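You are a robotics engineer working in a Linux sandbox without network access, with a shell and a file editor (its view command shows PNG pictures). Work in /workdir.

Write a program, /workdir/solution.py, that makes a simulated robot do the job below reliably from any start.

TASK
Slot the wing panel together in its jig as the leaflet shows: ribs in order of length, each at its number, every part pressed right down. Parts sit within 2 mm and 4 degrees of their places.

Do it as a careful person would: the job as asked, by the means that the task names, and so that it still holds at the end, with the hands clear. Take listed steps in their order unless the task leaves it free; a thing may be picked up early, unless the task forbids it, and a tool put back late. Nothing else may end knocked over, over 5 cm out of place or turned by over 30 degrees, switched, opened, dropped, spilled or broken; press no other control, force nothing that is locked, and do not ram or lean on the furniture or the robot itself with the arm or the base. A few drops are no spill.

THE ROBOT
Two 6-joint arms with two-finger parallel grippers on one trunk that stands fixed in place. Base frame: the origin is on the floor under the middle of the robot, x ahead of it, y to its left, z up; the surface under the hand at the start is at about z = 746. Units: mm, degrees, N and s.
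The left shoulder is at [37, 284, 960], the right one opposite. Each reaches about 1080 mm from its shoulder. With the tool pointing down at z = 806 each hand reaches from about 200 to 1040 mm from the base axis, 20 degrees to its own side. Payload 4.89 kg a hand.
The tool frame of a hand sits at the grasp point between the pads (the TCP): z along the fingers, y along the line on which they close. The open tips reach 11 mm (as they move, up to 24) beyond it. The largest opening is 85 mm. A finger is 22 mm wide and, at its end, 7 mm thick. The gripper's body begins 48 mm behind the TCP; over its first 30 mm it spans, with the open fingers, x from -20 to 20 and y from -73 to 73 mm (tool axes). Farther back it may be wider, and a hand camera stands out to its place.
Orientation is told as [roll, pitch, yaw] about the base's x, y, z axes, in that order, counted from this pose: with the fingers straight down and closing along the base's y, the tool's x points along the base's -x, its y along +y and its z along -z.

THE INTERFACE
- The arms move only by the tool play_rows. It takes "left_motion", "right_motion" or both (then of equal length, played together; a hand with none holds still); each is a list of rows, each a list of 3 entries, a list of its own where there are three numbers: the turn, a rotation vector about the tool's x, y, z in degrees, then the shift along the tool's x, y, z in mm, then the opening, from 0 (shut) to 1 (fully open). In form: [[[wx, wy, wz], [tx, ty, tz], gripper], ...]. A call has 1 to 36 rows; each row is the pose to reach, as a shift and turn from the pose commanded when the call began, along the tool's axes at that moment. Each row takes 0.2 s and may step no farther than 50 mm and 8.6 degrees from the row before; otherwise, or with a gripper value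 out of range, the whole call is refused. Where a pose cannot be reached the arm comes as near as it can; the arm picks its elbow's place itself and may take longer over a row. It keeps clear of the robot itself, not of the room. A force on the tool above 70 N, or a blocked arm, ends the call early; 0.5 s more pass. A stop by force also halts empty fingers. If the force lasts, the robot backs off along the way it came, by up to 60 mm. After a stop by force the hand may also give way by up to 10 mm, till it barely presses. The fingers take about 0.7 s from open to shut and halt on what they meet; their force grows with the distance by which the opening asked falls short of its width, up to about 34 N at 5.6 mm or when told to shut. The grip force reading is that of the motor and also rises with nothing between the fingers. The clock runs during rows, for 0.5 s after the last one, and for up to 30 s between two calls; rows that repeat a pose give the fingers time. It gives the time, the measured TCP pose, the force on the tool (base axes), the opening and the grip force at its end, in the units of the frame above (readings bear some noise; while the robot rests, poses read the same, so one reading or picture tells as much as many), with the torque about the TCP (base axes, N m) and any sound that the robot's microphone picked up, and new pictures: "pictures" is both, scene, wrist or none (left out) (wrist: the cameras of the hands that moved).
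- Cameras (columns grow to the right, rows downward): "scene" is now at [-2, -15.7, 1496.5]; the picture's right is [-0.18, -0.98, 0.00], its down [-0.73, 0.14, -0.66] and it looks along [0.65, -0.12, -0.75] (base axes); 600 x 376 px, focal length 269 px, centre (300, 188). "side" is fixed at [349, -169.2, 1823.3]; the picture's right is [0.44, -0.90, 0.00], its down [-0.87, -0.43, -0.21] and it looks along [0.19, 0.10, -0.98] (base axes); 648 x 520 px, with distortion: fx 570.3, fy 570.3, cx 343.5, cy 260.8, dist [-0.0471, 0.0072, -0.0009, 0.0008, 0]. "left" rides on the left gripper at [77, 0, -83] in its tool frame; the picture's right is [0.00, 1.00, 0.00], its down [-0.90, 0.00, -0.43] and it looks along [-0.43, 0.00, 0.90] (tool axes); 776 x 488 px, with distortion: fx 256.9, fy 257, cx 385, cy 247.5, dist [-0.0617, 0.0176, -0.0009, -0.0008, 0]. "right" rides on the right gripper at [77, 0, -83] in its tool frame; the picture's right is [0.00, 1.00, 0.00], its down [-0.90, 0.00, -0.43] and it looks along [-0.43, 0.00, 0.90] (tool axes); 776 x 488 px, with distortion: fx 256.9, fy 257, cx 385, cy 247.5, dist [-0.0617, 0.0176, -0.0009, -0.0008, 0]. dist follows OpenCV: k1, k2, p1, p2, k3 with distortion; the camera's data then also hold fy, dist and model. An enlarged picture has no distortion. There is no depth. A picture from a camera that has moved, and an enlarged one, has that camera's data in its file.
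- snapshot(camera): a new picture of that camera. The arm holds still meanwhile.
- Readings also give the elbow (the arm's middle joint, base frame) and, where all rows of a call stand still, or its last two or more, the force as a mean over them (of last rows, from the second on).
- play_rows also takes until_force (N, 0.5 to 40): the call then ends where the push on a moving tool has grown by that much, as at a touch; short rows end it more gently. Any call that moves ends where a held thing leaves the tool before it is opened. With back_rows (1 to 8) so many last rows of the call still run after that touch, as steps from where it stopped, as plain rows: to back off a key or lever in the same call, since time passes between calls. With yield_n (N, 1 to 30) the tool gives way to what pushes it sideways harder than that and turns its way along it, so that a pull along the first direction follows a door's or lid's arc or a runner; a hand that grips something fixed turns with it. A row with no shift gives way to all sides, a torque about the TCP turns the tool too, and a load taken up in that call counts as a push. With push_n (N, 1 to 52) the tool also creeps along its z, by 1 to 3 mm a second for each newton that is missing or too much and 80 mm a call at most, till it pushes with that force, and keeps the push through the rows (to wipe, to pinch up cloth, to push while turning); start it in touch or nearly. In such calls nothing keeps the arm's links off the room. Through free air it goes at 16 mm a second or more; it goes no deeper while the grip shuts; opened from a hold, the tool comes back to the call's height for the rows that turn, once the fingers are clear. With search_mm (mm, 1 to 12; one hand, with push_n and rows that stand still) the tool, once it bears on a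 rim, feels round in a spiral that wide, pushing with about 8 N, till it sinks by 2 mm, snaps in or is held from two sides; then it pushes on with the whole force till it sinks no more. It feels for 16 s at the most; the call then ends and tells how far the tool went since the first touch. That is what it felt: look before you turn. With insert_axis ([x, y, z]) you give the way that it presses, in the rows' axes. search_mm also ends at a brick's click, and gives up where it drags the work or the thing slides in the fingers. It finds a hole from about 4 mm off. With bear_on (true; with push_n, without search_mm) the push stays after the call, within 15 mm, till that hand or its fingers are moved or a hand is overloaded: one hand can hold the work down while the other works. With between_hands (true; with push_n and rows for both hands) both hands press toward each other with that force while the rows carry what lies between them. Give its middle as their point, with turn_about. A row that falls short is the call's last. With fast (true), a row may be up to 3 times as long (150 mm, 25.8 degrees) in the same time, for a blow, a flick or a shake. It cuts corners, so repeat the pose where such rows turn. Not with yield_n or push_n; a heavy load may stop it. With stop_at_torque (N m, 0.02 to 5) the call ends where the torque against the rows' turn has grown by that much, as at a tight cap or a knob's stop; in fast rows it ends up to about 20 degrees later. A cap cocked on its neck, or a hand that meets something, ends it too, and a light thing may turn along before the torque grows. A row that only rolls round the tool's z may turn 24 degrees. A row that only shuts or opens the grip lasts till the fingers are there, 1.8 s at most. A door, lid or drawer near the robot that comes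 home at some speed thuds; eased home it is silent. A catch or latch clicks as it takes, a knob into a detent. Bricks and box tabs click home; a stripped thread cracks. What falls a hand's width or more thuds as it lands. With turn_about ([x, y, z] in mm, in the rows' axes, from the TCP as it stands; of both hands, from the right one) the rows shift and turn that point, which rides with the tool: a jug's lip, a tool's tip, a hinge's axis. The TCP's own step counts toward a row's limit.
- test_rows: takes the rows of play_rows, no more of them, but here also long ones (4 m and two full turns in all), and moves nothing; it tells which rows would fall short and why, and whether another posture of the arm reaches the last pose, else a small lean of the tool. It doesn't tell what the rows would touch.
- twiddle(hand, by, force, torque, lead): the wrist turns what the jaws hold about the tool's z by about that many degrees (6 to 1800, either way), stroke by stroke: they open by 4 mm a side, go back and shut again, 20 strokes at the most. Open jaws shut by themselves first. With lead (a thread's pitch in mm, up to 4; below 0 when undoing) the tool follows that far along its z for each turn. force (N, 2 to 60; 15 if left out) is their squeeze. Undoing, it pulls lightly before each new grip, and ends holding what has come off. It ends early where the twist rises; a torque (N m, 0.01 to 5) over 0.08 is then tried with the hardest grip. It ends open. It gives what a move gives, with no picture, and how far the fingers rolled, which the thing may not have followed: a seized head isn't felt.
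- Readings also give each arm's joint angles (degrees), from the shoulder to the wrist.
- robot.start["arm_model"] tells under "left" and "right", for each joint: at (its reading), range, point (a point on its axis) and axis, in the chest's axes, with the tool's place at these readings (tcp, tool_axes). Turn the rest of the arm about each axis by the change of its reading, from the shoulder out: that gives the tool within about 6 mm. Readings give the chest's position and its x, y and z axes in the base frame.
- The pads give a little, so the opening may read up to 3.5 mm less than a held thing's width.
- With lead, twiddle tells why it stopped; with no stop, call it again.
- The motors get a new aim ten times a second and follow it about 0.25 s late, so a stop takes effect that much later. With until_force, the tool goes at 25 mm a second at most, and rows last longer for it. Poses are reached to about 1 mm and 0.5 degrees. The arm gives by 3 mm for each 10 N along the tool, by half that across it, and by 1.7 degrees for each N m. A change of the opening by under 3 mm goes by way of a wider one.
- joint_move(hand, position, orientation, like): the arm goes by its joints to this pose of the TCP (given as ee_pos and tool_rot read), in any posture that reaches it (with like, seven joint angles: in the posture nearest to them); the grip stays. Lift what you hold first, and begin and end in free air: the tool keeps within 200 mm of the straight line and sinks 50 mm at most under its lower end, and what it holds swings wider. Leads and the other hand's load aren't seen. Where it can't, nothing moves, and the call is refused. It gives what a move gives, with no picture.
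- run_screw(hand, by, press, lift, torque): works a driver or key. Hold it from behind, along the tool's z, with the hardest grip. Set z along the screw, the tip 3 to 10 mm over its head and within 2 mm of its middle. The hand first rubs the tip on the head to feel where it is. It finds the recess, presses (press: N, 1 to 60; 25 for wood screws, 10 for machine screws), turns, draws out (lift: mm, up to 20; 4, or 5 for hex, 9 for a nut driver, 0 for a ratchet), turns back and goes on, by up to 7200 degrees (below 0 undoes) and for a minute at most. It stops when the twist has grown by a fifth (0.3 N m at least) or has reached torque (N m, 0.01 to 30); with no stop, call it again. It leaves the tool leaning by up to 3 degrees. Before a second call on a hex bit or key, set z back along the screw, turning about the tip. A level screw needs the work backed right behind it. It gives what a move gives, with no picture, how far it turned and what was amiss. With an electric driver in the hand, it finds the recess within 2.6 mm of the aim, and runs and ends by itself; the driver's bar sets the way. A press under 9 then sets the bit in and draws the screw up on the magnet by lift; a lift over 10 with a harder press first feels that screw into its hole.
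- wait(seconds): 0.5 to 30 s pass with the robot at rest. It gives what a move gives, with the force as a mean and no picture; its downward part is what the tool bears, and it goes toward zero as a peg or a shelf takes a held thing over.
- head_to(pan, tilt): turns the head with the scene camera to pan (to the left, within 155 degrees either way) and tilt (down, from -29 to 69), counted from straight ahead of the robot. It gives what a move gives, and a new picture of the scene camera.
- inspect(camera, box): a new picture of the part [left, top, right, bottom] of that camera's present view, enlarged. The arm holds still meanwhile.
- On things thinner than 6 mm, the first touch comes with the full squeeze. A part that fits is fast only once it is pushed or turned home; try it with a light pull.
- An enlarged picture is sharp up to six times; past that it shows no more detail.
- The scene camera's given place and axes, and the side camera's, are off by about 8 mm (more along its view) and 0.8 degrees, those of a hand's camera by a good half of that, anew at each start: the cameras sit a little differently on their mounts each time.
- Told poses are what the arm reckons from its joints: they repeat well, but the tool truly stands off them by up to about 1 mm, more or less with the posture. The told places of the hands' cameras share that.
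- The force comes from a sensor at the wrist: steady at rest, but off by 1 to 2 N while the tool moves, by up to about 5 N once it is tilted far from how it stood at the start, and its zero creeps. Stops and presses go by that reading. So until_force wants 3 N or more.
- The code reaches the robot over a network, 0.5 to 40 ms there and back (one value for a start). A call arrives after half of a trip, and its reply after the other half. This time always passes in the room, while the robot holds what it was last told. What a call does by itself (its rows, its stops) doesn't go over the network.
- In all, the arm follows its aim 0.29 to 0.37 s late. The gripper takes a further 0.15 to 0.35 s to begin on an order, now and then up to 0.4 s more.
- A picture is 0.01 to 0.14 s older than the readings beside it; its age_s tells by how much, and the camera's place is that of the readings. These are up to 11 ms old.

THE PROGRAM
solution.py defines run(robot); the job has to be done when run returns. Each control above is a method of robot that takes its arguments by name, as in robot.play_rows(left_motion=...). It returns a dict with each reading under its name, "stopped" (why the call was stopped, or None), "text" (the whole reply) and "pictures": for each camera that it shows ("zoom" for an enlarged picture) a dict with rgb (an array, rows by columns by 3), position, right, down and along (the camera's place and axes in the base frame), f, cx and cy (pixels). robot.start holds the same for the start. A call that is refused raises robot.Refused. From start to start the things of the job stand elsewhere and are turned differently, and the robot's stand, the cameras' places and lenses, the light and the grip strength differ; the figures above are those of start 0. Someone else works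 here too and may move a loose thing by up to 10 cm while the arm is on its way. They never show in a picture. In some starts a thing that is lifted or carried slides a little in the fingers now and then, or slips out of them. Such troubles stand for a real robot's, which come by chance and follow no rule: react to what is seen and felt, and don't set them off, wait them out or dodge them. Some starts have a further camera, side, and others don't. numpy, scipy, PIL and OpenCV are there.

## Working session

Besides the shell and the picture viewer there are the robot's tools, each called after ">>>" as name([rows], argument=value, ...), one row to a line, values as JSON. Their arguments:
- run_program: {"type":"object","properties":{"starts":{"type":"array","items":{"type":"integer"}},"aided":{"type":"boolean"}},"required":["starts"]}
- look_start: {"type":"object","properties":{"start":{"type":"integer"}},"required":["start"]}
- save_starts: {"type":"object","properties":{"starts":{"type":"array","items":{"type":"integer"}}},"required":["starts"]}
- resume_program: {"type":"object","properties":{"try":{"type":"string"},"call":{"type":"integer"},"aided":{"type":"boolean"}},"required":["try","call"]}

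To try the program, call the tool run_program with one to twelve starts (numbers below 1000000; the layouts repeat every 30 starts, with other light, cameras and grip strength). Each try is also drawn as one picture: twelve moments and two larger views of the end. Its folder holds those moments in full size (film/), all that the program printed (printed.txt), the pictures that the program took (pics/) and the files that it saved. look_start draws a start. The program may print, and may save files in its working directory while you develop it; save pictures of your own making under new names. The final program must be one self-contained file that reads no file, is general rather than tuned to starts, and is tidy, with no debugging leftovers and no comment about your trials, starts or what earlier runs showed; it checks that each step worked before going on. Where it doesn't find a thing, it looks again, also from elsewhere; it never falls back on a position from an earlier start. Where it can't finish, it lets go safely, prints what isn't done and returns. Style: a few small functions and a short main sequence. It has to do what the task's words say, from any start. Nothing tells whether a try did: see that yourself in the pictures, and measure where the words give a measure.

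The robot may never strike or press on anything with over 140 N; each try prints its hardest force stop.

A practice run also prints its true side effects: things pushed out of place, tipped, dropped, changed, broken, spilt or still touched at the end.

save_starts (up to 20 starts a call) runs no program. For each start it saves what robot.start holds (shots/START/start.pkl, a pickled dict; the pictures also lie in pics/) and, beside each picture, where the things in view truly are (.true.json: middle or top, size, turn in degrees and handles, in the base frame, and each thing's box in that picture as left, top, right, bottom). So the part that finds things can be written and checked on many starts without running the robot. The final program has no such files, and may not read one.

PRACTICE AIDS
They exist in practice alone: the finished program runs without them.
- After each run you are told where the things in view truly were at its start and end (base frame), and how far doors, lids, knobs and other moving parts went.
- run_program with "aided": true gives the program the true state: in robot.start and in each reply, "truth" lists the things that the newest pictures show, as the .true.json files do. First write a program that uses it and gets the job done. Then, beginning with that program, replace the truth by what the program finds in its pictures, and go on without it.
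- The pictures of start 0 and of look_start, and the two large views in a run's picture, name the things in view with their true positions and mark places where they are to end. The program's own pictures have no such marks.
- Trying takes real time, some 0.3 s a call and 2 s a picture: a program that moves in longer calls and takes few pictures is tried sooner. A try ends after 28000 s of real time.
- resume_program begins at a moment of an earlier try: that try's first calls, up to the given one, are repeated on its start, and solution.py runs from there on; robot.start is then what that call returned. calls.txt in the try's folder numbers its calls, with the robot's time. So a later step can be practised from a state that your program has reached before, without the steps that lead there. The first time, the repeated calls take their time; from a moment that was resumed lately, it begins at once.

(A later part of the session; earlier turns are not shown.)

```bash
cd /workdir; wc -l src/*.py solution.py; cat dev/build.sh; cat src/a_geom.py src/b_kit.py
```

```text
   73 src/a_geom.py
  140 src/b_kit.py
  121 src/c_view.py
   73 src/d_fit.py
  165 src/e_hand.py
  123 src/f_find.py
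  243 src/g_work.py
   90 src/h_main.py
 1101 solution.py
 2129 total
#!/bin/bash
# build.sh [extra files]: concatenates src into solution.py (lib.py is the same, for offline use)
cd /workdir; cat src/[a-y]_*.py > dev/lib.py; cat dev/lib.py "$@" > solution.py
"""Slots the wing panel together in its jig.

Both hand cameras are calibrated on the plan that is printed on the jig, and all work is then
done in the jig's frame: x along the ribs from their noses, y towards rib 1, z up from the
board. Units are mm, degrees and N.
"""
import cv2
import numpy as np
from numpy.linalg import inv, norm
from scipy.ndimage import gaussian_filter1d
from scipy.optimize import least_squares
from scipy.spatial.transform import Rotation


class Trouble(Exception):
    """A step did not work."""


# ---------------------------------------------------------------- frames

def frame(shift=(0, 0, 0), turn=(0, 0, 0)):
    """The pose with this shift and this rotation vector."""
    pose = np.eye(4)
    pose[:3, :3] = Rotation.from_rotvec(turn, degrees=True).as_matrix()
    pose[:3, 3] = shift
    return pose


def flat(x=0, y=0, z=0, yaw=0):
    return frame((x, y, z), (0, 0, yaw))


def turn_of(pose):
    return Rotation.from_matrix(pose[:3, :3]).as_rotvec(degrees=True)


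def yaw_of(pose):
    return np.degrees(np.arctan2(pose[1, 0], pose[0, 0]))


def roll_of(pose):
    return np.degrees(np.arctan2(pose[2, 1], pose[2, 2]))


def rolled(angle):
    return frame(turn=(angle, 0, 0))


def carry(pose, points):
    return np.asarray(points, float) @ pose[:3, :3].T + pose[:3, 3]


def near(pose, other, mm, degrees):
    return norm((pose - other)[:3, 3]) < mm and norm(turn_of(inv(pose) @ other)) < degrees


def raised(pose, z):
    """The pose, lifted to at least this height."""
    return flat(z=max(0, z - pose[2, 3])) @ pose


def unit(vectors):
    return vectors / (norm(vectors, axis=-1, keepdims=True) + 1e-12)


DOWN = frame(turn=(0, 180, 0))


def tool(x, y, z, yaw=0, pitch=0, roll=0):
    """A hand's pose, with the angles counted from fingers straight down."""
    return flat(x, y, z, yaw) @ frame(turn=(0, pitch, 0)) @ rolled(roll) @ DOWN


# ---------------------------------------------------------------- the kit

STATIONS = 152.0 - 38 * np.arange(9)
SWEEP = np.degrees(np.arctan2(9, 38))
BENCH = 750.0
TABLE = -12.0
TIP = 24.0


class Solid:
    """A prism: an outline in the x-z plane with a depth along y, then mapped by axes."""

    def __init__(self, outline, depth, axes=np.eye(3)):
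        self.outline, self.axes = np.array(outline, float), np.array(axes, float)
        self.low = np.insert(self.outline.min(0), 1, -depth / 2)
        self.high = np.insert(self.outline.max(0), 1, depth / 2)
        mask = np.zeros((np.ceil(np.ptp(self.outline, axis=0)[::-1] * 4) + 3).astype(int), np.uint8)
        cv2.fillPoly(mask, [np.round((self.outline - self.low[::2]) * 4 + 1).astype(np.int32)], 1)
        self.mask = cv2.erode(mask, np.ones((3, 3)))

    def hides(self, pose, points, eye):
        """Which points this solid, standing at pose, hides from the eye."""
        start, end = (carry(inv(pose), p) @ inv(self.axes).T for p in (points, eye))
        ray = end - start + 1e-9
        bounds = (np.array([self.low + .05, self.high - .05])[:, None] - start) / ray
        enter, leave = np.maximum(bounds.min(0).max(1), 0), np.minimum(bounds.max(0).min(1), 1)
        hit = enter < leave
        share = np.linspace(enter[hit], leave[hit], 15)[..., None]
        cells = (((start[hit] + share * ray[hit]) - self.low) * 4 + 1.5).astype(int)
        hit[hit] = self.mask[cells[..., 2], cells[..., 0]].any(0)
        return hit


class Part(Solid):
    """A piece of the kit: x along it, y across, z up. It knows its edges and its place."""

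    def __init__(self, name, place, outline, depth, axes=np.eye(3), bevel=0.0, grip=(0, .7), lift=14, symmetric=False):
        super().__init__(outline, depth, axes)
        self.name, self.place, self.grip, self.lift, self.symmetric = name, place, grip, lift, symmetric
        self.places = [place, place @ flat(yaw=180)][:1 + symmetric]
        self.pose = None
        corners, half = np.insert(self.outline, 1, 0, axis=1), np.array([0, depth / 2, 0])
        self.corners = np.r_[corners - half, corners + half] @ self.axes.T
        self.length, self.width, self.height = np.ptp(self.corners, axis=0)
        self.long = self.length > 200
        self.ends = (np.array([self.low, self.high]) * abs(self.axes[0]).round()).sum(1)
        self.colour = "black" if name == "top spar" else "wood"
        outward = unit(np.cross([0, 1, 0], np.roll(corners, -1, 0) - corners))
        corners[:, 2] = np.maximum(corners[:, 2], bevel)
        edges = [(c + s * half, run, n, (0, s, 0)) for s in (-1, 1)
                 for c, run, n in zip(corners, np.roll(corners, -1, 0) - corners, outward) if norm(run) > 3]
        edges += [(c - half, 2 * half, n, m) for c, n, m in zip(corners, outward, np.roll(outward, 1, 0))
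                  if n @ m < .89]
        rows = []
        for start, run, one, other in edges:
            count = int(max(2, norm(run) / (6 if norm(run) > 20 else 2)))
            rows += [(start + run * (k + .5) / count, run, one, other) for k in range(count)]
        points, runs, *normals = np.array(rows).transpose(1, 0, 2)
        self.points, self.tangents = points @ self.axes.T, unit(runs @ self.axes.T)
        self.normals = unit(np.array(normals) @ inv(self.axes))
        self.probes, self.weights = self.probe_points()

    def probe_points(self):
        """Points just inside (weight above 0) and just outside the part, along it and at its ends."""
        lengthwise = np.flatnonzero(abs(self.tangents[:, 0]) > .8)
        chosen = lengthwise[np.linspace(0, len(lengthwise) - 1, 37).astype(int)]
        one, other = self.normals[:, chosen]
        inside = self.points[chosen] - (one + other) * 1.3
        ends = np.array([[x, 0, 5] for x in self.ends])
        out = np.array([[-3, 0, 0], [3, 0, 0]])
        groups = [(inside, 1), (inside + 5 * one, -.5), (inside + 5 * other, -.5), (ends - out, .4), (ends + out, -.4)]
        return np.concatenate([p for p, _ in groups]), np.concatenate([[w / len(p)] * len(p) for p, w in groups])

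    def seated(self):
        """Whether it was last seen right down in its place."""
        if self.pose is None:
            return False
        turned = self.symmetric and self.pose[:3, 0] @ self.place[:3, 0] < 0
        errors = carry(self.pose @ flat(yaw=180 * turned), self.corners) - carry(self.place, self.corners)
        return norm(errors[:, :2].mean(0)) < 1.7 and abs(errors[:, :2]).max() < 4 and errors[:, 2].max() < 1.8


def notched_spar(name, height, x):
    notch = [(3.2, height), (2.2, height - 1), (2.2, height / 2)]
    notch += [(-a, b) for a, b in notch[::-1]]
    top = [(y + a, b) for y in STATIONS for a, b in notch]
    outline = [(-165, 0), (165, 0), (165, height), *top, (-165, height)]
    return Part(name, flat(x, 0, 0, 90), outline, 4, grip=(0, 2), symmetric=True)


def edge_strip(name, place, length, top, skew=0.0):
    side = top[0][0]
    section = [(-side, 1), (1 - side, 0), (side - 1, 0), (side, 1), *top]
    return Part(name, place, section, length, [[skew, 1, 0], [1, 0, 0], [0, 0, 1]])


def rib(number):
    length, height = 180 - 9 * number, 31 - number
    nose, tail = -45.4, length - 45.4
    under = [(x + a, b) for x, depth in ((-22, 9.2), (24, 6.7))
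             for a, b in ((-2.2, 0), (-2.2, depth), (2.2, depth), (2.2, 0))]
    outline = [(nose, 0), *under, (tail, 0), (tail, 8.5), (.74 * length - 62, .82 * height),
               (8, .98 * height), (2.2, .985 * height), (2.2, 11), (-2.2, 11), (-2.2, .993 * height),
               (-9.5, height), (-23.5, .96 * height), (-36, .8 * height), (nose, .46 * height)]
    return Part(f"rib {number}", flat(46, STATIONS[number - 1]), outline, 4, bevel=1, grip=(1, 8), lift=23)


def kit():
    """The parts in the leaflet's order."""
    return [notched_spar("main spar", 18, 24), notched_spar("rear spar", 13, 70),
            edge_strip("leading edge", flat(-5, 0, 0, 90), 330, [(5, 5.2), (3, 9), (-1, 11.5), (-5, 12)]),
            edge_strip("trailing edge", flat(144.2, 0, 0, 90 - SWEEP), 339.1, [(7.8, 8.4), (-7.8, 4)], -9 / 38),
            *(rib(number) for number in range(1, 10)),
            Part("top spar", flat(46, 0, 11, 90), [(-165, 0), (165, 0), (165, 20.3), (-165, 11.8)], 4,
                 bevel=.9, grip=(19, 3), lift=24)]


def around(part, parts):
    """The other parts that have been found, with their poses."""
    return [(other, other.pose) for other in parts if other is not part and other.pose is not None]


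def points_of(others):
    return np.concatenate([np.empty((0, 3)), *(carry(pose, other.points) for other, pose in others)])


def printed_plan():
    """Points between the plan's double lines: x, y, the direction across, the lines' distance."""
    rows = [(x, y, 0, 1, 4) for k, y in enumerate(STATIONS) for x in np.arange(8, 165 - 9 * k, 6)
            if min(abs(x - 24), abs(x - 70)) > 7]
    rows += [(x, y - along, 1, 0, gap) for x, gap in ((-5, 10), (24, 4), (70, 4))
             for y in STATIONS[1:7] for along in (9, 15, 22, 29)]
    across = unit(np.array([38, -9]))
    rows += [(144.2 + y * 9 / 38, y, *across, 15.6) for y in np.arange(-112, 113, 7)]
    return np.array(rows)


PLAN = printed_plan()
```

```bash
cd /workdir; cat src/c_view.py src/d_fit.py
```

```text
# ---------------------------------------------------------------- pictures and the jig

class View:
    """A picture with its camera's pose."""

    def __init__(self, picture):
        self.told = np.eye(4)
        axes = np.transpose([picture["right"], picture["down"], picture["along"]])
        self.told[:3, :3] = Rotation.from_matrix(axes).as_matrix()
        self.told[:3, 3] = picture["position"]
        self.pose = self.told
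        self.focal = np.array([picture["f"], picture.get("fy", picture["f"])])
        self.centre = np.array([picture["cx"], picture["cy"]]) - .5
        self.dist = picture.get("dist", np.zeros(5))
        self.image = np.log(picture["rgb"].astype(np.float32) + 12)
        self.blinds = []

    @property
    def eye(self):
        return self.pose[:3, 3]

    def pixels(self, points):
        local = carry(inv(self.pose), points)
        depth = np.maximum(local[..., 2], 1e-3)
        x, y = local[..., 0] / depth, local[..., 1] / depth
        k1, k2, p1, p2 = self.dist[:4]
        r2 = np.minimum(x * x + y * y, 5)
        radial = 1 + k1 * r2 + k2 * r2 * r2
        bent = np.stack([x * radial + 2 * p1 * x * y + p2 * (r2 + 2 * x * x),
                         y * radial + 2 * p2 * x * y + p1 * (r2 + 2 * y * y)], -1)
        return np.clip(bent * self.focal + self.centre, -9e3, 9e3)

    def read(self, pixels):
        """Log colours at these pixels; NaN outside the picture."""
        grid = pixels.astype(np.float32).reshape(len(pixels), -1, 2)
        values = cv2.remap(self.image, grid, None, cv2.INTER_LINEAR, borderValue=(np.nan,) * 3)
        return values.reshape(*pixels.shape[:-1], 3)

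    def colours(self, points):
        return self.read(self.pixels(points))


def plane(xs, ys, z):
    return np.stack(np.broadcast_arrays(xs[:, None], ys[None, :], z), -1)


def peak(values, index):
    """The offset of a sampled peak from its index."""
    before, at, after = values[index - 1:index + 2]
    return (after - before) / (2 * (2 * at - before - after) + 1e-9)


def spot_board(view, z):
    """The score and rough pose of the white board with its two fences, near the height z."""
    cell, centre = 5.0, np.array([88, 0, 0])
    xs, ys = np.arange(150, 1250, cell), np.arange(-900, 900, cell)
    blue = view.colours(plane(xs, ys, z))[..., 2]
    blue = np.nan_to_num(blue, nan=np.nanmedian(blue))
    span = np.arange(-48, 49) * cell
    best = (0, None)
    for yaw in np.arange(-40, 41, 2):
        x, y, _ = np.moveaxis(carry(flat(yaw=-yaw), plane(span, span, 0)) + centre, -1, 0)
        board = (abs(x - 88) < 127) & (abs(y) < 185)
        fence = (abs(abs(y) - 171) < 6) & (x > -20) & (x < np.where(y > 0, 205, 122))
        rim = (abs(x - 88) < 152) & (abs(y) < 207)
        wanted = np.where(board & ~fence, 1 / (board & ~fence).sum(), 0)
        wanted -= np.where(rim & (wanted == 0), 1 / (rim & (wanted == 0)).sum(), 0)
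        score = cv2.matchTemplate(blue, wanted.astype(np.float32), cv2.TM_CCORR)
        row, col = np.unravel_index(score.argmax(), score.shape)
        if score[row, col] > best[0]:
            best = score[row, col], flat(xs[row + 48], ys[col + 48], z, yaw) @ flat(*-centre)
    return best


def plan_rays(view, reach):
    """Finds the printed double lines near where they should be: their numbers and rays."""
    across = np.arange(-reach - 11, reach + 11.1, .25)
    shifts = np.arange(-reach, reach + .1, .25)
    middle, normal = np.insert(PLAN[:, :2], 2, 0, 1), np.insert(PLAN[:, 2:4], 2, 0, 1)
    grid = (middle[:, None, None] + normal[:, None, None] * across[:, None, None]
            + np.cross(normal, [0, 0, 1])[:, None, None] * np.arange(-2, 3)[:, None])
    grey = view.colours(grid).mean((2, 3))
    lines = np.maximum(gaussian_filter1d(grey, 2.4, order=2) * 16, 0)
    paper = gaussian_filter1d(grey, 4)
    numbers, found = [], []
    for i, gap in enumerate(PLAN[:, 4]):
        pair = np.sqrt(np.interp(shifts - gap / 2, across, lines[i]) * np.interp(shifts + gap / 2, across, lines[i]))
        k = pair.argmax()
        around = paper[i, abs(across - shifts[k]) < gap / 2 + 2]
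        if 0 < k < len(shifts) - 1 and pair[k] > .015 and around.min() > 4.2 and np.ptp(around) < .35:
            numbers.append(i)
            found.append(middle[i] + normal[i] * (shifts[k] + peak(pair, k) / 4))
    return np.array(numbers, int), carry(inv(view.pose), np.reshape(found, (-1, 3)))


def plan_misses(camera, numbers, rays):
    rays = rays @ camera[:3, :3].T
    hits = camera[:2, 3] - rays[:, :2] * (camera[2, 3] / rays[:, 2:])
    return ((hits - PLAN[numbers, :2]) * PLAN[numbers, 2:4]).sum(1)


def fit_plan(views, jig, mount):
    """Fits the jig's pose and the camera's error on its mount to the plan in these views."""
    def poses(v):
        return jig @ flat(*v[:4]), frame(v[4:7], v[7:])

    def misses(v):
        board, error = poses(v)
        return np.concatenate([plan_misses(inv(board) @ view.told @ error, *found)
                               for view, found in zip(views, seen)])

    values = np.r_[0, 0, 0, 0, mount[:3, 3], turn_of(mount)]
    for reach in (13, 9, 4, 2, 1.5):
        for view in views:
            view.pose = inv(poses(values)[0]) @ view.told @ poses(values)[1]
        seen = [plan_rays(view, reach) for view in views]
        values = least_squares(lambda v: np.r_[misses(v), v[4:7] * .02, v[7:] * .2, v[:4] * .002], values,
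                               loss="cauchy", f_scale=reach / 8).x
    return *poses(values), np.sum(abs(misses(values)) < .4) / len(views) / len(PLAN)


# ---------------------------------------------------------------- fitting parts to pictures

def seen_edges(part, pose, view, others):
    """Which of the part's edge points this view should show."""
    points = carry(pose, part.points)
    towards = unit(view.eye - points) @ pose[:3, :3]
    facing = np.maximum(*((towards * normals).sum(1) for normals in part.normals)) > .03
    pixels = view.pixels(points)
    shown = facing & (pixels > 3).all(1) & (pixels < np.array(view.image.shape[1::-1]) - 4).all(1)
    for solid, where in [(part, pose), *view.blinds, *others]:
        if shown.any():
            shown[shown] = ~solid.hides(where, points[shown], view.eye)
    return shown


def edge_profiles(part, pose, view, shown, offsets, blur):
    """Edge strength across each shown point, and how a step of the part moves the point."""
    points = part.points[shown]
    pixels = view.pixels(carry(pose, points))
    along = unit(view.pixels(carry(pose, points + part.tangents[shown] * .1)) - pixels)
    across = along[:, ::-1] * [1, -1]
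    scale = view.focal[0] / np.maximum(carry(inv(view.pose) @ pose, points)[:, 2:], 20)
    grid = pixels[:, None, None] + scale[:, None, None] * (
        across[:, None, None] * offsets[:, None, None] + along[:, None, None] * np.linspace(-.8, .8, 5)[:, None])
    sigma = max(blur, .7 / np.median(scale)) / (offsets[1] - offsets[0])
    slope = gaussian_filter1d(view.read(grid).mean(2), sigma, axis=1, order=1) * sigma * 2.5
    step = np.nan_to_num(norm(slope, axis=2))
    moves = [((view.pixels(carry(pose @ frame(d[:3], d[3:]), points)) - pixels) * across).sum(1) / scale[:, 0] * 100
             for d in np.eye(6) / 100]
    return step / (step + .25), np.transpose(moves)


def fit_part(part, pose, views, play, others=(), fine=.12):
    """Moves the part, within play (shift and turn in its own axes), onto the views' edges.

    Returns the pose and the share of its long edges and of its short edges that were found.
    """
    play, moved = np.array(play, float), np.zeros(6)
    lever = np.array([1, 1, 1, .3, part.length / 115, part.length / 115])
    reach = (play * lever).max()
    while True:
        blur = max(reach / 14, fine)
        offsets = np.linspace(-2.5 * reach - 3, 2.5 * reach + 3, 161)
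        masks = [seen_edges(part, pose, view, others) for view in views]
        if sum(mask.sum() for mask in masks) < 12:
            return pose, 0.0, 0.0
        found = [edge_profiles(part, pose, view, mask, offsets, blur) for view, mask in zip(views, masks) if mask.any()]
        strength, moves = (np.concatenate(column) for column in zip(*found))

        def support(steps):
            index = np.clip((steps @ moves.T - offsets[0]) / (offsets[1] - offsets[0]), 0, 159.99)
            whole, rows = index.astype(int), np.arange(len(moves))
            return strength[rows, whole] * (1 - index + whole) + strength[rows, whole + 1] * (index - whole)

        best, span = np.zeros(6), np.minimum(play, reach / lever)
        for a, b in [(1, 5), (2, 4), (0, 2), (0, 4), (1, 3), (1, 2), (1, 5), (0, 1)]:
            if span[a] or span[b]:
                steps = np.tile(best, (441, 1))
                steps[:, [a, b]] += np.mgrid[-10:11, -10:11].reshape(2, -1).T / 10 * span[[a, b]]
                strain = ((steps + moved) / (play + 1e-6)) ** 2
                best = steps[(support(steps).sum(1) - .3 * (strain + strain ** 4).sum(1)).argmax()]
        pose, moved = pose @ frame(best[:3], best[3:]), moved + best
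        if reach < .4:
            break
        reach /= 2.6
    at = support(best)
    beside = np.minimum(*(np.array([np.interp(o + side, offsets, row) for o, row in zip(moves @ best, strength)])
                          for side in (-1.6, 1.6)))
    hit = (at > .2) & (at > 1.5 * beside)
    long = abs(np.concatenate([part.tangents[mask] for mask in masks])[:, 0]) > .8
    return pose, hit[long].sum() / max(long.sum(), 8), hit[~long].sum() / max((~long).sum(), 2)
```

```bash
cd /workdir; cat src/e_hand.py src/f_find.py
```

```text
# ---------------------------------------------------------------- the hands

CAMERA = frame((77, 0, -83)) @ np.array([[0, -.9023, -.4311, 0], [1, 0, 0, 0], [0, -.4311, .9023, 0], [0, 0, 0, 1]])
FINGER = Solid([(-12, -24), (12, -24), (12, 1), (-12, 1)], 9)
KNUCKLE = Solid([(-20, -100), (20, -100), (20, -24), (-20, -24)], 44)
PALM = Solid([(-38, -120), (38, -120), (38, -46), (-38, -46)], 80)
STILL = [np.eye(4)] * 2
CRUISE = 95.0


class Hand:
    """One arm, with its camera, moved and read in the jig's frame."""

    def __init__(self, robot, side, jig):
        self.robot, self.side, self.jig = robot, side, jig
        self.sign = 1 if side == "left" else -1
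        self.base = np.add(robot.start["chest position"], robot.start["arm_model"][side]["point"][0])
        self.mount, self.gap, self.white = np.eye(4), 85.0, None
        self.other = self.part = self.hold = self.ready = None
        self.note(robot.start)

    def note(self, reply):
        roll, pitch, yaw = reply[f"{self.side}_tool_rot"]
        self.told = tool(*reply[f"{self.side}_ee_pos"], yaw, pitch, roll)
        self.opening = reply[f"{self.side}_opening"]

    @property
    def pose(self):
        return inv(self.jig) @ self.told

    @property
    def load(self):
        """The pose of the part in the fingers."""
        return self.pose @ self.hold

    def clear(self, pose):
        """The hand's pose that has the held part at this pose, but raised clear of the bench."""
        return flat(z=max(0, 45 - carry(pose, self.part.corners)[:, 2].min())) @ pose @ inv(self.hold)

    def distance(self, pose):
        """How far the arm has to stretch for this pose."""
        return norm((self.jig @ pose)[:2, 3] - self.base[:2])

    def play(self, poses, **options):
        """Runs through these poses, given in the tool's present frame."""
        rows = [[turn_of(pose).tolist(), pose[:3, 3].tolist(), self.gap / 85] for pose in poses]
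        reply = self.robot.play_rows(**{f"{self.side}_motion": rows}, **options)
        self.note(reply)
        self.other.note(reply)
        if self.part and (self.opening < 1.5 or "left the tool" in str(reply["stopped"])):
            print('DROP at', self.load[:3, 3], 'from', self.part.pose[:3, 3], 'opening', self.opening)  #DBG
            lost, self.part.pose, self.part = self.part, None, None
            self.grip(20)
            raise Trouble(f"the {lost.name} slipped out of the fingers")
        return reply

    def move(self, *targets, gap=None, stride=40, **options):
        """Goes straight from pose to pose; unless it is feeling its way, it has to arrive."""
        self.gap = self.gap if gap is None else gap
        path, last = [], self.pose
        for target in targets:
            swing = yaw_of(target @ DOWN) - yaw_of(last @ DOWN)
            lean = turn_of(inv(flat(yaw=swing) @ last) @ target)
            shift = target[:3, 3] - last[:3, 3]
            count = int(max(norm(shift) / stride, (abs(swing) + norm(lean)) / 8)) + 1
            for share in np.arange(1, count + 1) / count:
                path.append(flat(yaw=swing * share) @ last @ frame(turn=lean * share))
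                path[-1][:3, 3] = last[:3, 3] + shift * share
            last = target
        path.append(last)
        while path:
            count = len(path) if len(path) <= 30 else 25
            reply = self.play([inv(self.pose) @ pose for pose in path[:count]], **(options if count == len(path) else {}))
            if "until_force" not in options and not near(self.pose, path[count - 1], 8, 5):
                raise Trouble(f"the {self.side} arm did not get where it was sent")
            path = path[count:]
        return reply

    def travel(self, *targets, **options):
        """Rises clear of everything on the bench, then goes from pose to pose."""
        return self.move(raised(self.pose, CRUISE), *targets, **options)

    def settle(self, target):
        """Goes to a pose in free air and takes out what is left of the error."""
        for _ in range(3):
            self.move(target, stride=15)
            if norm((self.pose - target)[:2, 3]) < .4 and near(self.pose, target, 1, .25):
                return

    def nudge(self, shift, rows=1, **options):
        """Shifts the commanded pose, along the jig's axes."""
        shift = np.array(shift, float) @ self.pose[:3, :3]
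        return self.play([frame(shift * (k + 1) / rows) for k in range(rows)], **options)

    def grip(self, gap):
        self.gap = gap
        self.play(STILL)

    def release(self):
        """Opens a little and draws straight back."""
        self.part = None
        self.grip(self.opening + 7)
        self.play([frame((0, 0, -step)) for step in (8, 22, 40)])

    def fingers(self):
        """Solids that stand for the gripper, with their poses."""
        reach = TIP - 13 * (self.opening / 85) ** 2.5
        sides = [(solid, self.pose @ frame((0, side * (self.opening / 2 + out), z)))
                 for solid, out, z in ((FINGER, 4, reach), (FINGER, 4, reach - 14), (KNUCKLE, 19, reach - 10))
                 for side in (-1, 1)]
        return [*sides, (PALM, self.pose)]

    def adopt(self, picture):
        view = View(picture)
        view.pose = inv(self.jig) @ view.told @ self.mount
        view.blinds, view.white = self.fingers() + self.other.fingers(), self.white
        return view

    def look(self, *targets, **options):
        """Moves and takes a picture."""
        reply = self.move(*targets, targets[-1], pictures="wrist", **options)
        return self.adopt(reply["pictures"][self.side])

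    def zoom(self, points):
        """An enlarged picture that holds these points."""
        local = carry(inv(self.pose @ CAMERA @ self.mount), points)
        slopes = local[:, :2] / np.maximum(local[:, 2:], 10)
        r2 = np.minimum((slopes ** 2).sum(1, keepdims=True), 3)
        pixels = slopes * (1 - .06 * r2 + .018 * r2 ** 2) * self.focal + self.centre
        half = np.clip(np.ptp(pixels, axis=0) / 2 + 18, (66, 42), (380, 240))
        middle = np.clip((pixels.min(0) + pixels.max(0)) / 2, half, self.size - half - 1)
        return self.enlarge(np.r_[middle - half, middle + half].astype(int).tolist())

    def enlarge(self, box):
        return self.adopt(self.robot.inspect(camera=self.side, box=box)["pictures"]["zoom"])

    def calibrate(self):
        """Finds the jig and the camera's true place by looking at the plan from several sides."""
        self.make_room(flat())
        first = self.look(tool(100, 50 * self.sign, 190))
        self.focal, self.centre, self.size = first.focal, first.centre, np.array(first.image.shape[1::-1])
        first.pose = first.told
        score, jig = spot_board(first, self.jig[2, 3])
        if score < .45:
            raise Trouble("the jig is not under the hand")
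        self.jig = jig
        turns = [(0, -20, 0), (100, 0, 20), (0, 15, 0), (-100, 0, -20)]
        views = [self.look(tool(60, 50 * self.sign, 110, *turn)) for turn in turns]
        jig, mount, share = fit_plan([first, *views], *fit_plan([first], jig, self.mount)[:2])
        print(self.side, 'cal', jig[:3, 3], round(yaw_of(jig), 2), mount[:3, 3], turn_of(mount), round(share, 2))  #DBG
        if share < .45:
            raise Trouble("the plan on the jig was not recognised")
        self.jig, self.mount = jig, mount
        self.white = np.nanmedian(first.colours(plane(np.arange(0, 200, 5), np.arange(-150, 150, 5), 0)), (0, 1))

    def rest(self):
        """Rises and goes aside."""
        aside = inv(self.jig) @ tool(450, 520 * self.sign, self.jig[2, 3] + 240)
        if not near(self.pose, aside, 20, 8):
            self.travel(aside)

    def make_room(self, pose):
        """Sends the other hand aside unless it is well to its own side of this pose."""
        if (pose - self.other.pose)[1, 3] * self.sign < 230:
            self.other.rest()
# ---------------------------------------------------------------- finding the parts

CORNER = np.array([-260, -620, TABLE - 3])
CELL = np.array([1.25, 1.25, 2.5])
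CELLS = np.array([544, 992, 28])
RANDOM = np.random.default_rng(0)


def likeness(picture, colour):
    """How much each pixel (log colour, white at 0) is of this colour, from 0 to 1."""
    red, green, blue = np.moveaxis(picture, 2, 0)
    if colour == "wood":
        return np.clip((green - blue - abs(red - green) / 2 + np.clip(green + .6, 0, .3) / 6 - .09) / .1, 0, 1)
    tint = abs(red - green) + np.maximum(green - blue, 0) - np.maximum(-green - 1.2, 0) / 4
    return np.clip(np.minimum((-green - .4) / .3, (.17 - tint) / .08), 0, 1)


def hull(views, colour):
    """How well the views agree that each cell over the bench has this colour."""
    xs, ys, zs = (start + step * np.arange(count) for start, step, count in zip(CORNER, CELL, CELLS))
    total, count = np.zeros((2, len(zs), len(xs), len(ys)), np.float32)
    for view in views:
        like = likeness(cv2.GaussianBlur(view.colours(plane(xs, ys, 0)), (3, 3), .6) - view.white, colour)
        row, col, _ = (view.eye - CORNER) / CELL
        for k, scale in enumerate(1 - zs / view.eye[2]):
            shrink = np.array([[scale, 0, col * (1 - scale)], [0, scale, row * (1 - scale)]])
            layer = cv2.warpAffine(like, shrink, like.shape[::-1], borderValue=np.nan)
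            total[k] += np.nan_to_num(layer)
            count[k] += np.isfinite(layer)
    return np.moveaxis(total / (count + .3), 0, 2) ** 2


def erase(cells, part):
    """Takes the cells that a found part accounts for out of the hull."""
    corners = (carry(part.pose, part.corners) - CORNER) / CELL
    mask = np.zeros(CELLS[:2], np.uint8)
    cv2.fillConvexPoly(mask, cv2.convexHull(corners[:, 1::-1].round().astype(np.int32)), 1)
    cells[cv2.dilate(mask, np.ones((5, 5))) > 0, :int(corners[:, 2].max()) + 2] = 0


def poses_of(states):
    """Poses for rows of x, y, z, roll, pitch and yaw."""
    poses = np.tile(np.eye(4), (len(states), 1, 1))
    poses[:, :3, :3] = Rotation.from_euler("xyz", states[:, 3:], degrees=True).as_matrix()
    poses[:, :3, 3] = states[:, :3]
    return poses


def filling(part, cells, poses):
    """How well the part fills the hull, to both its ends and no further, in each of these poses."""
    points = poses[:, :3, :3] @ part.probes.T + poses[:, :3, 3:]
    index = ((points - CORNER[:, None]) / CELL[:, None] + .5).astype(int)
    return cells[tuple(np.clip(index, 0, CELLS[:, None] - 1).transpose(1, 0, 2))] @ part.weights


def seeds(part, cells, fallen):
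    """Random states that lay the part along a streak of the hull, standing or fallen any way."""
    count = 60000 if fallen else 20000
    plan = cells.max(2)
    dx, dy = np.gradient(plan)
    heading = np.arctan2(*(cv2.GaussianBlur(a, (0, 0), 6) for a in (2 * dx * dy, dx * dx - dy * dy))) * 90 / np.pi
    rows, cols = RANDOM.choice(np.argwhere(plan >= min(.4, plan.max())), count).T
    states = np.zeros((count, 6))
    states[:, 5] = heading[rows, cols] + RANDOM.choice([-90, 90], count) + RANDOM.normal(0, 1 + 3 * fallen, count)
    if fallen:
        states[:, 3] = RANDOM.choice([0, 90, 180, -90], count) + RANDOM.uniform(-45, 45, count) * RANDOM.integers(0, 2, count)
        states[:, 4] = RANDOM.normal(0, 1000 / part.length, count) * RANDOM.integers(0, 2, count)
    inside = RANDOM.choice(part.probes[part.weights > 0], count)
    states[:, :3] = CORNER + CELL * np.c_[rows, cols, (cells[rows, cols] + RANDOM.random((count, CELLS[2])) * .1).argmax(1)]
    states[:, :3] -= (poses_of(states)[:, :3, :3] @ inside[..., None])[..., 0]
    if not fallen:
        states[:, 2] = RANDOM.choice([0, TABLE], count)
    return states


def guesses(part, cells, fallen):
    """The few different poses in which the part fills the hull best."""
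    states = seeds(part, cells, fallen)
    lever = 115 / part.length
    scale = np.array([3, .5, fallen * .7, fallen * 4, fallen * lever, lever])
    for spread, keep in ((4, 600), (3, 300), (2, 200), (1.5, 120), (1, 80), (.6, 60)):
        order = np.argsort(-filling(part, cells, poses_of(states)))
        kinds = np.floor((states[order] + (0, 0, 6, 45, 0, 45)) / (14, 7, 12, 90, 999, 90))
        states = states[order[np.sort(np.unique(kinds, axis=0, return_index=True)[1])[:keep * (1 + 2 * fallen)]]]
        steps = RANDOM.normal(0, spread, (len(states), 24, 6)) * scale * RANDOM.integers(0, 2, (len(states), 24, 6))
        steps[:, 0] = 0
        steps[..., :3] = steps[..., :3] @ Rotation.from_euler("z", -states[:, 5:], degrees=True).as_matrix()
        states = (states[:, None] + steps).reshape(-1, 6)
    poses = poses_of(states)
    found, scores = [], filling(part, cells, poses)
    while len(found) < 5 + 4 * fallen and scores.max() > .3:
        found.append(poses[scores.argmax()])
        apart = abs(states - states[scores.argmax()])
        apart[:, 3:] = abs((apart[:, 3:] + 180) % 360 - 180)
        scores[(norm(apart[:, :2], axis=1) < 12) & (apart[:, 2:] < (6, 30, 6, 30)).all(1)] = 0
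    return found


def candidates(part, cells, views, others, fallen):
    """Guesses for the part, each fitted to the views' edges, with its merit."""
    lever = 200 / part.length
    play = (5, 2, 2, 12, lever, lever) if fallen else (5, 2, 0, 0, 0, lever)
    for guess in guesses(part, cells, fallen):
        pose, sides, ends = fit_part(part, guess, views, play, others, fine=.4)
        yield filling(part, cells, guess[None])[0] + sides + ends / 2 - fallen * .1, part, pose


def find_parts(parts, views):
    """Gives each part without a pose the best one that the views show, if any is good enough."""
    hulls = {colour: hull(views, colour) for colour in {part.colour for part in parts if part.pose is None}}
    for part in parts:
        if part.pose is not None and part.colour in hulls:
            erase(hulls[part.colour], part)
    for attitudes, needed in (([False], 1.7), ([False, True], 1.3)):
        found = [candidate for part in parts if part.pose is None for fallen in attitudes
                 for candidate in candidates(part, hulls[part.colour], views, around(part, parts), fallen)]
        for merit, part, pose in sorted(found, key=lambda candidate: -candidate[0]):
            if part.pose is None and merit > needed and filling(part, hulls[part.colour], pose[None])[0] > .25:
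                part.pose = pose
                part.merit = merit  #DBG
                erase(hulls[part.colour], part)
```

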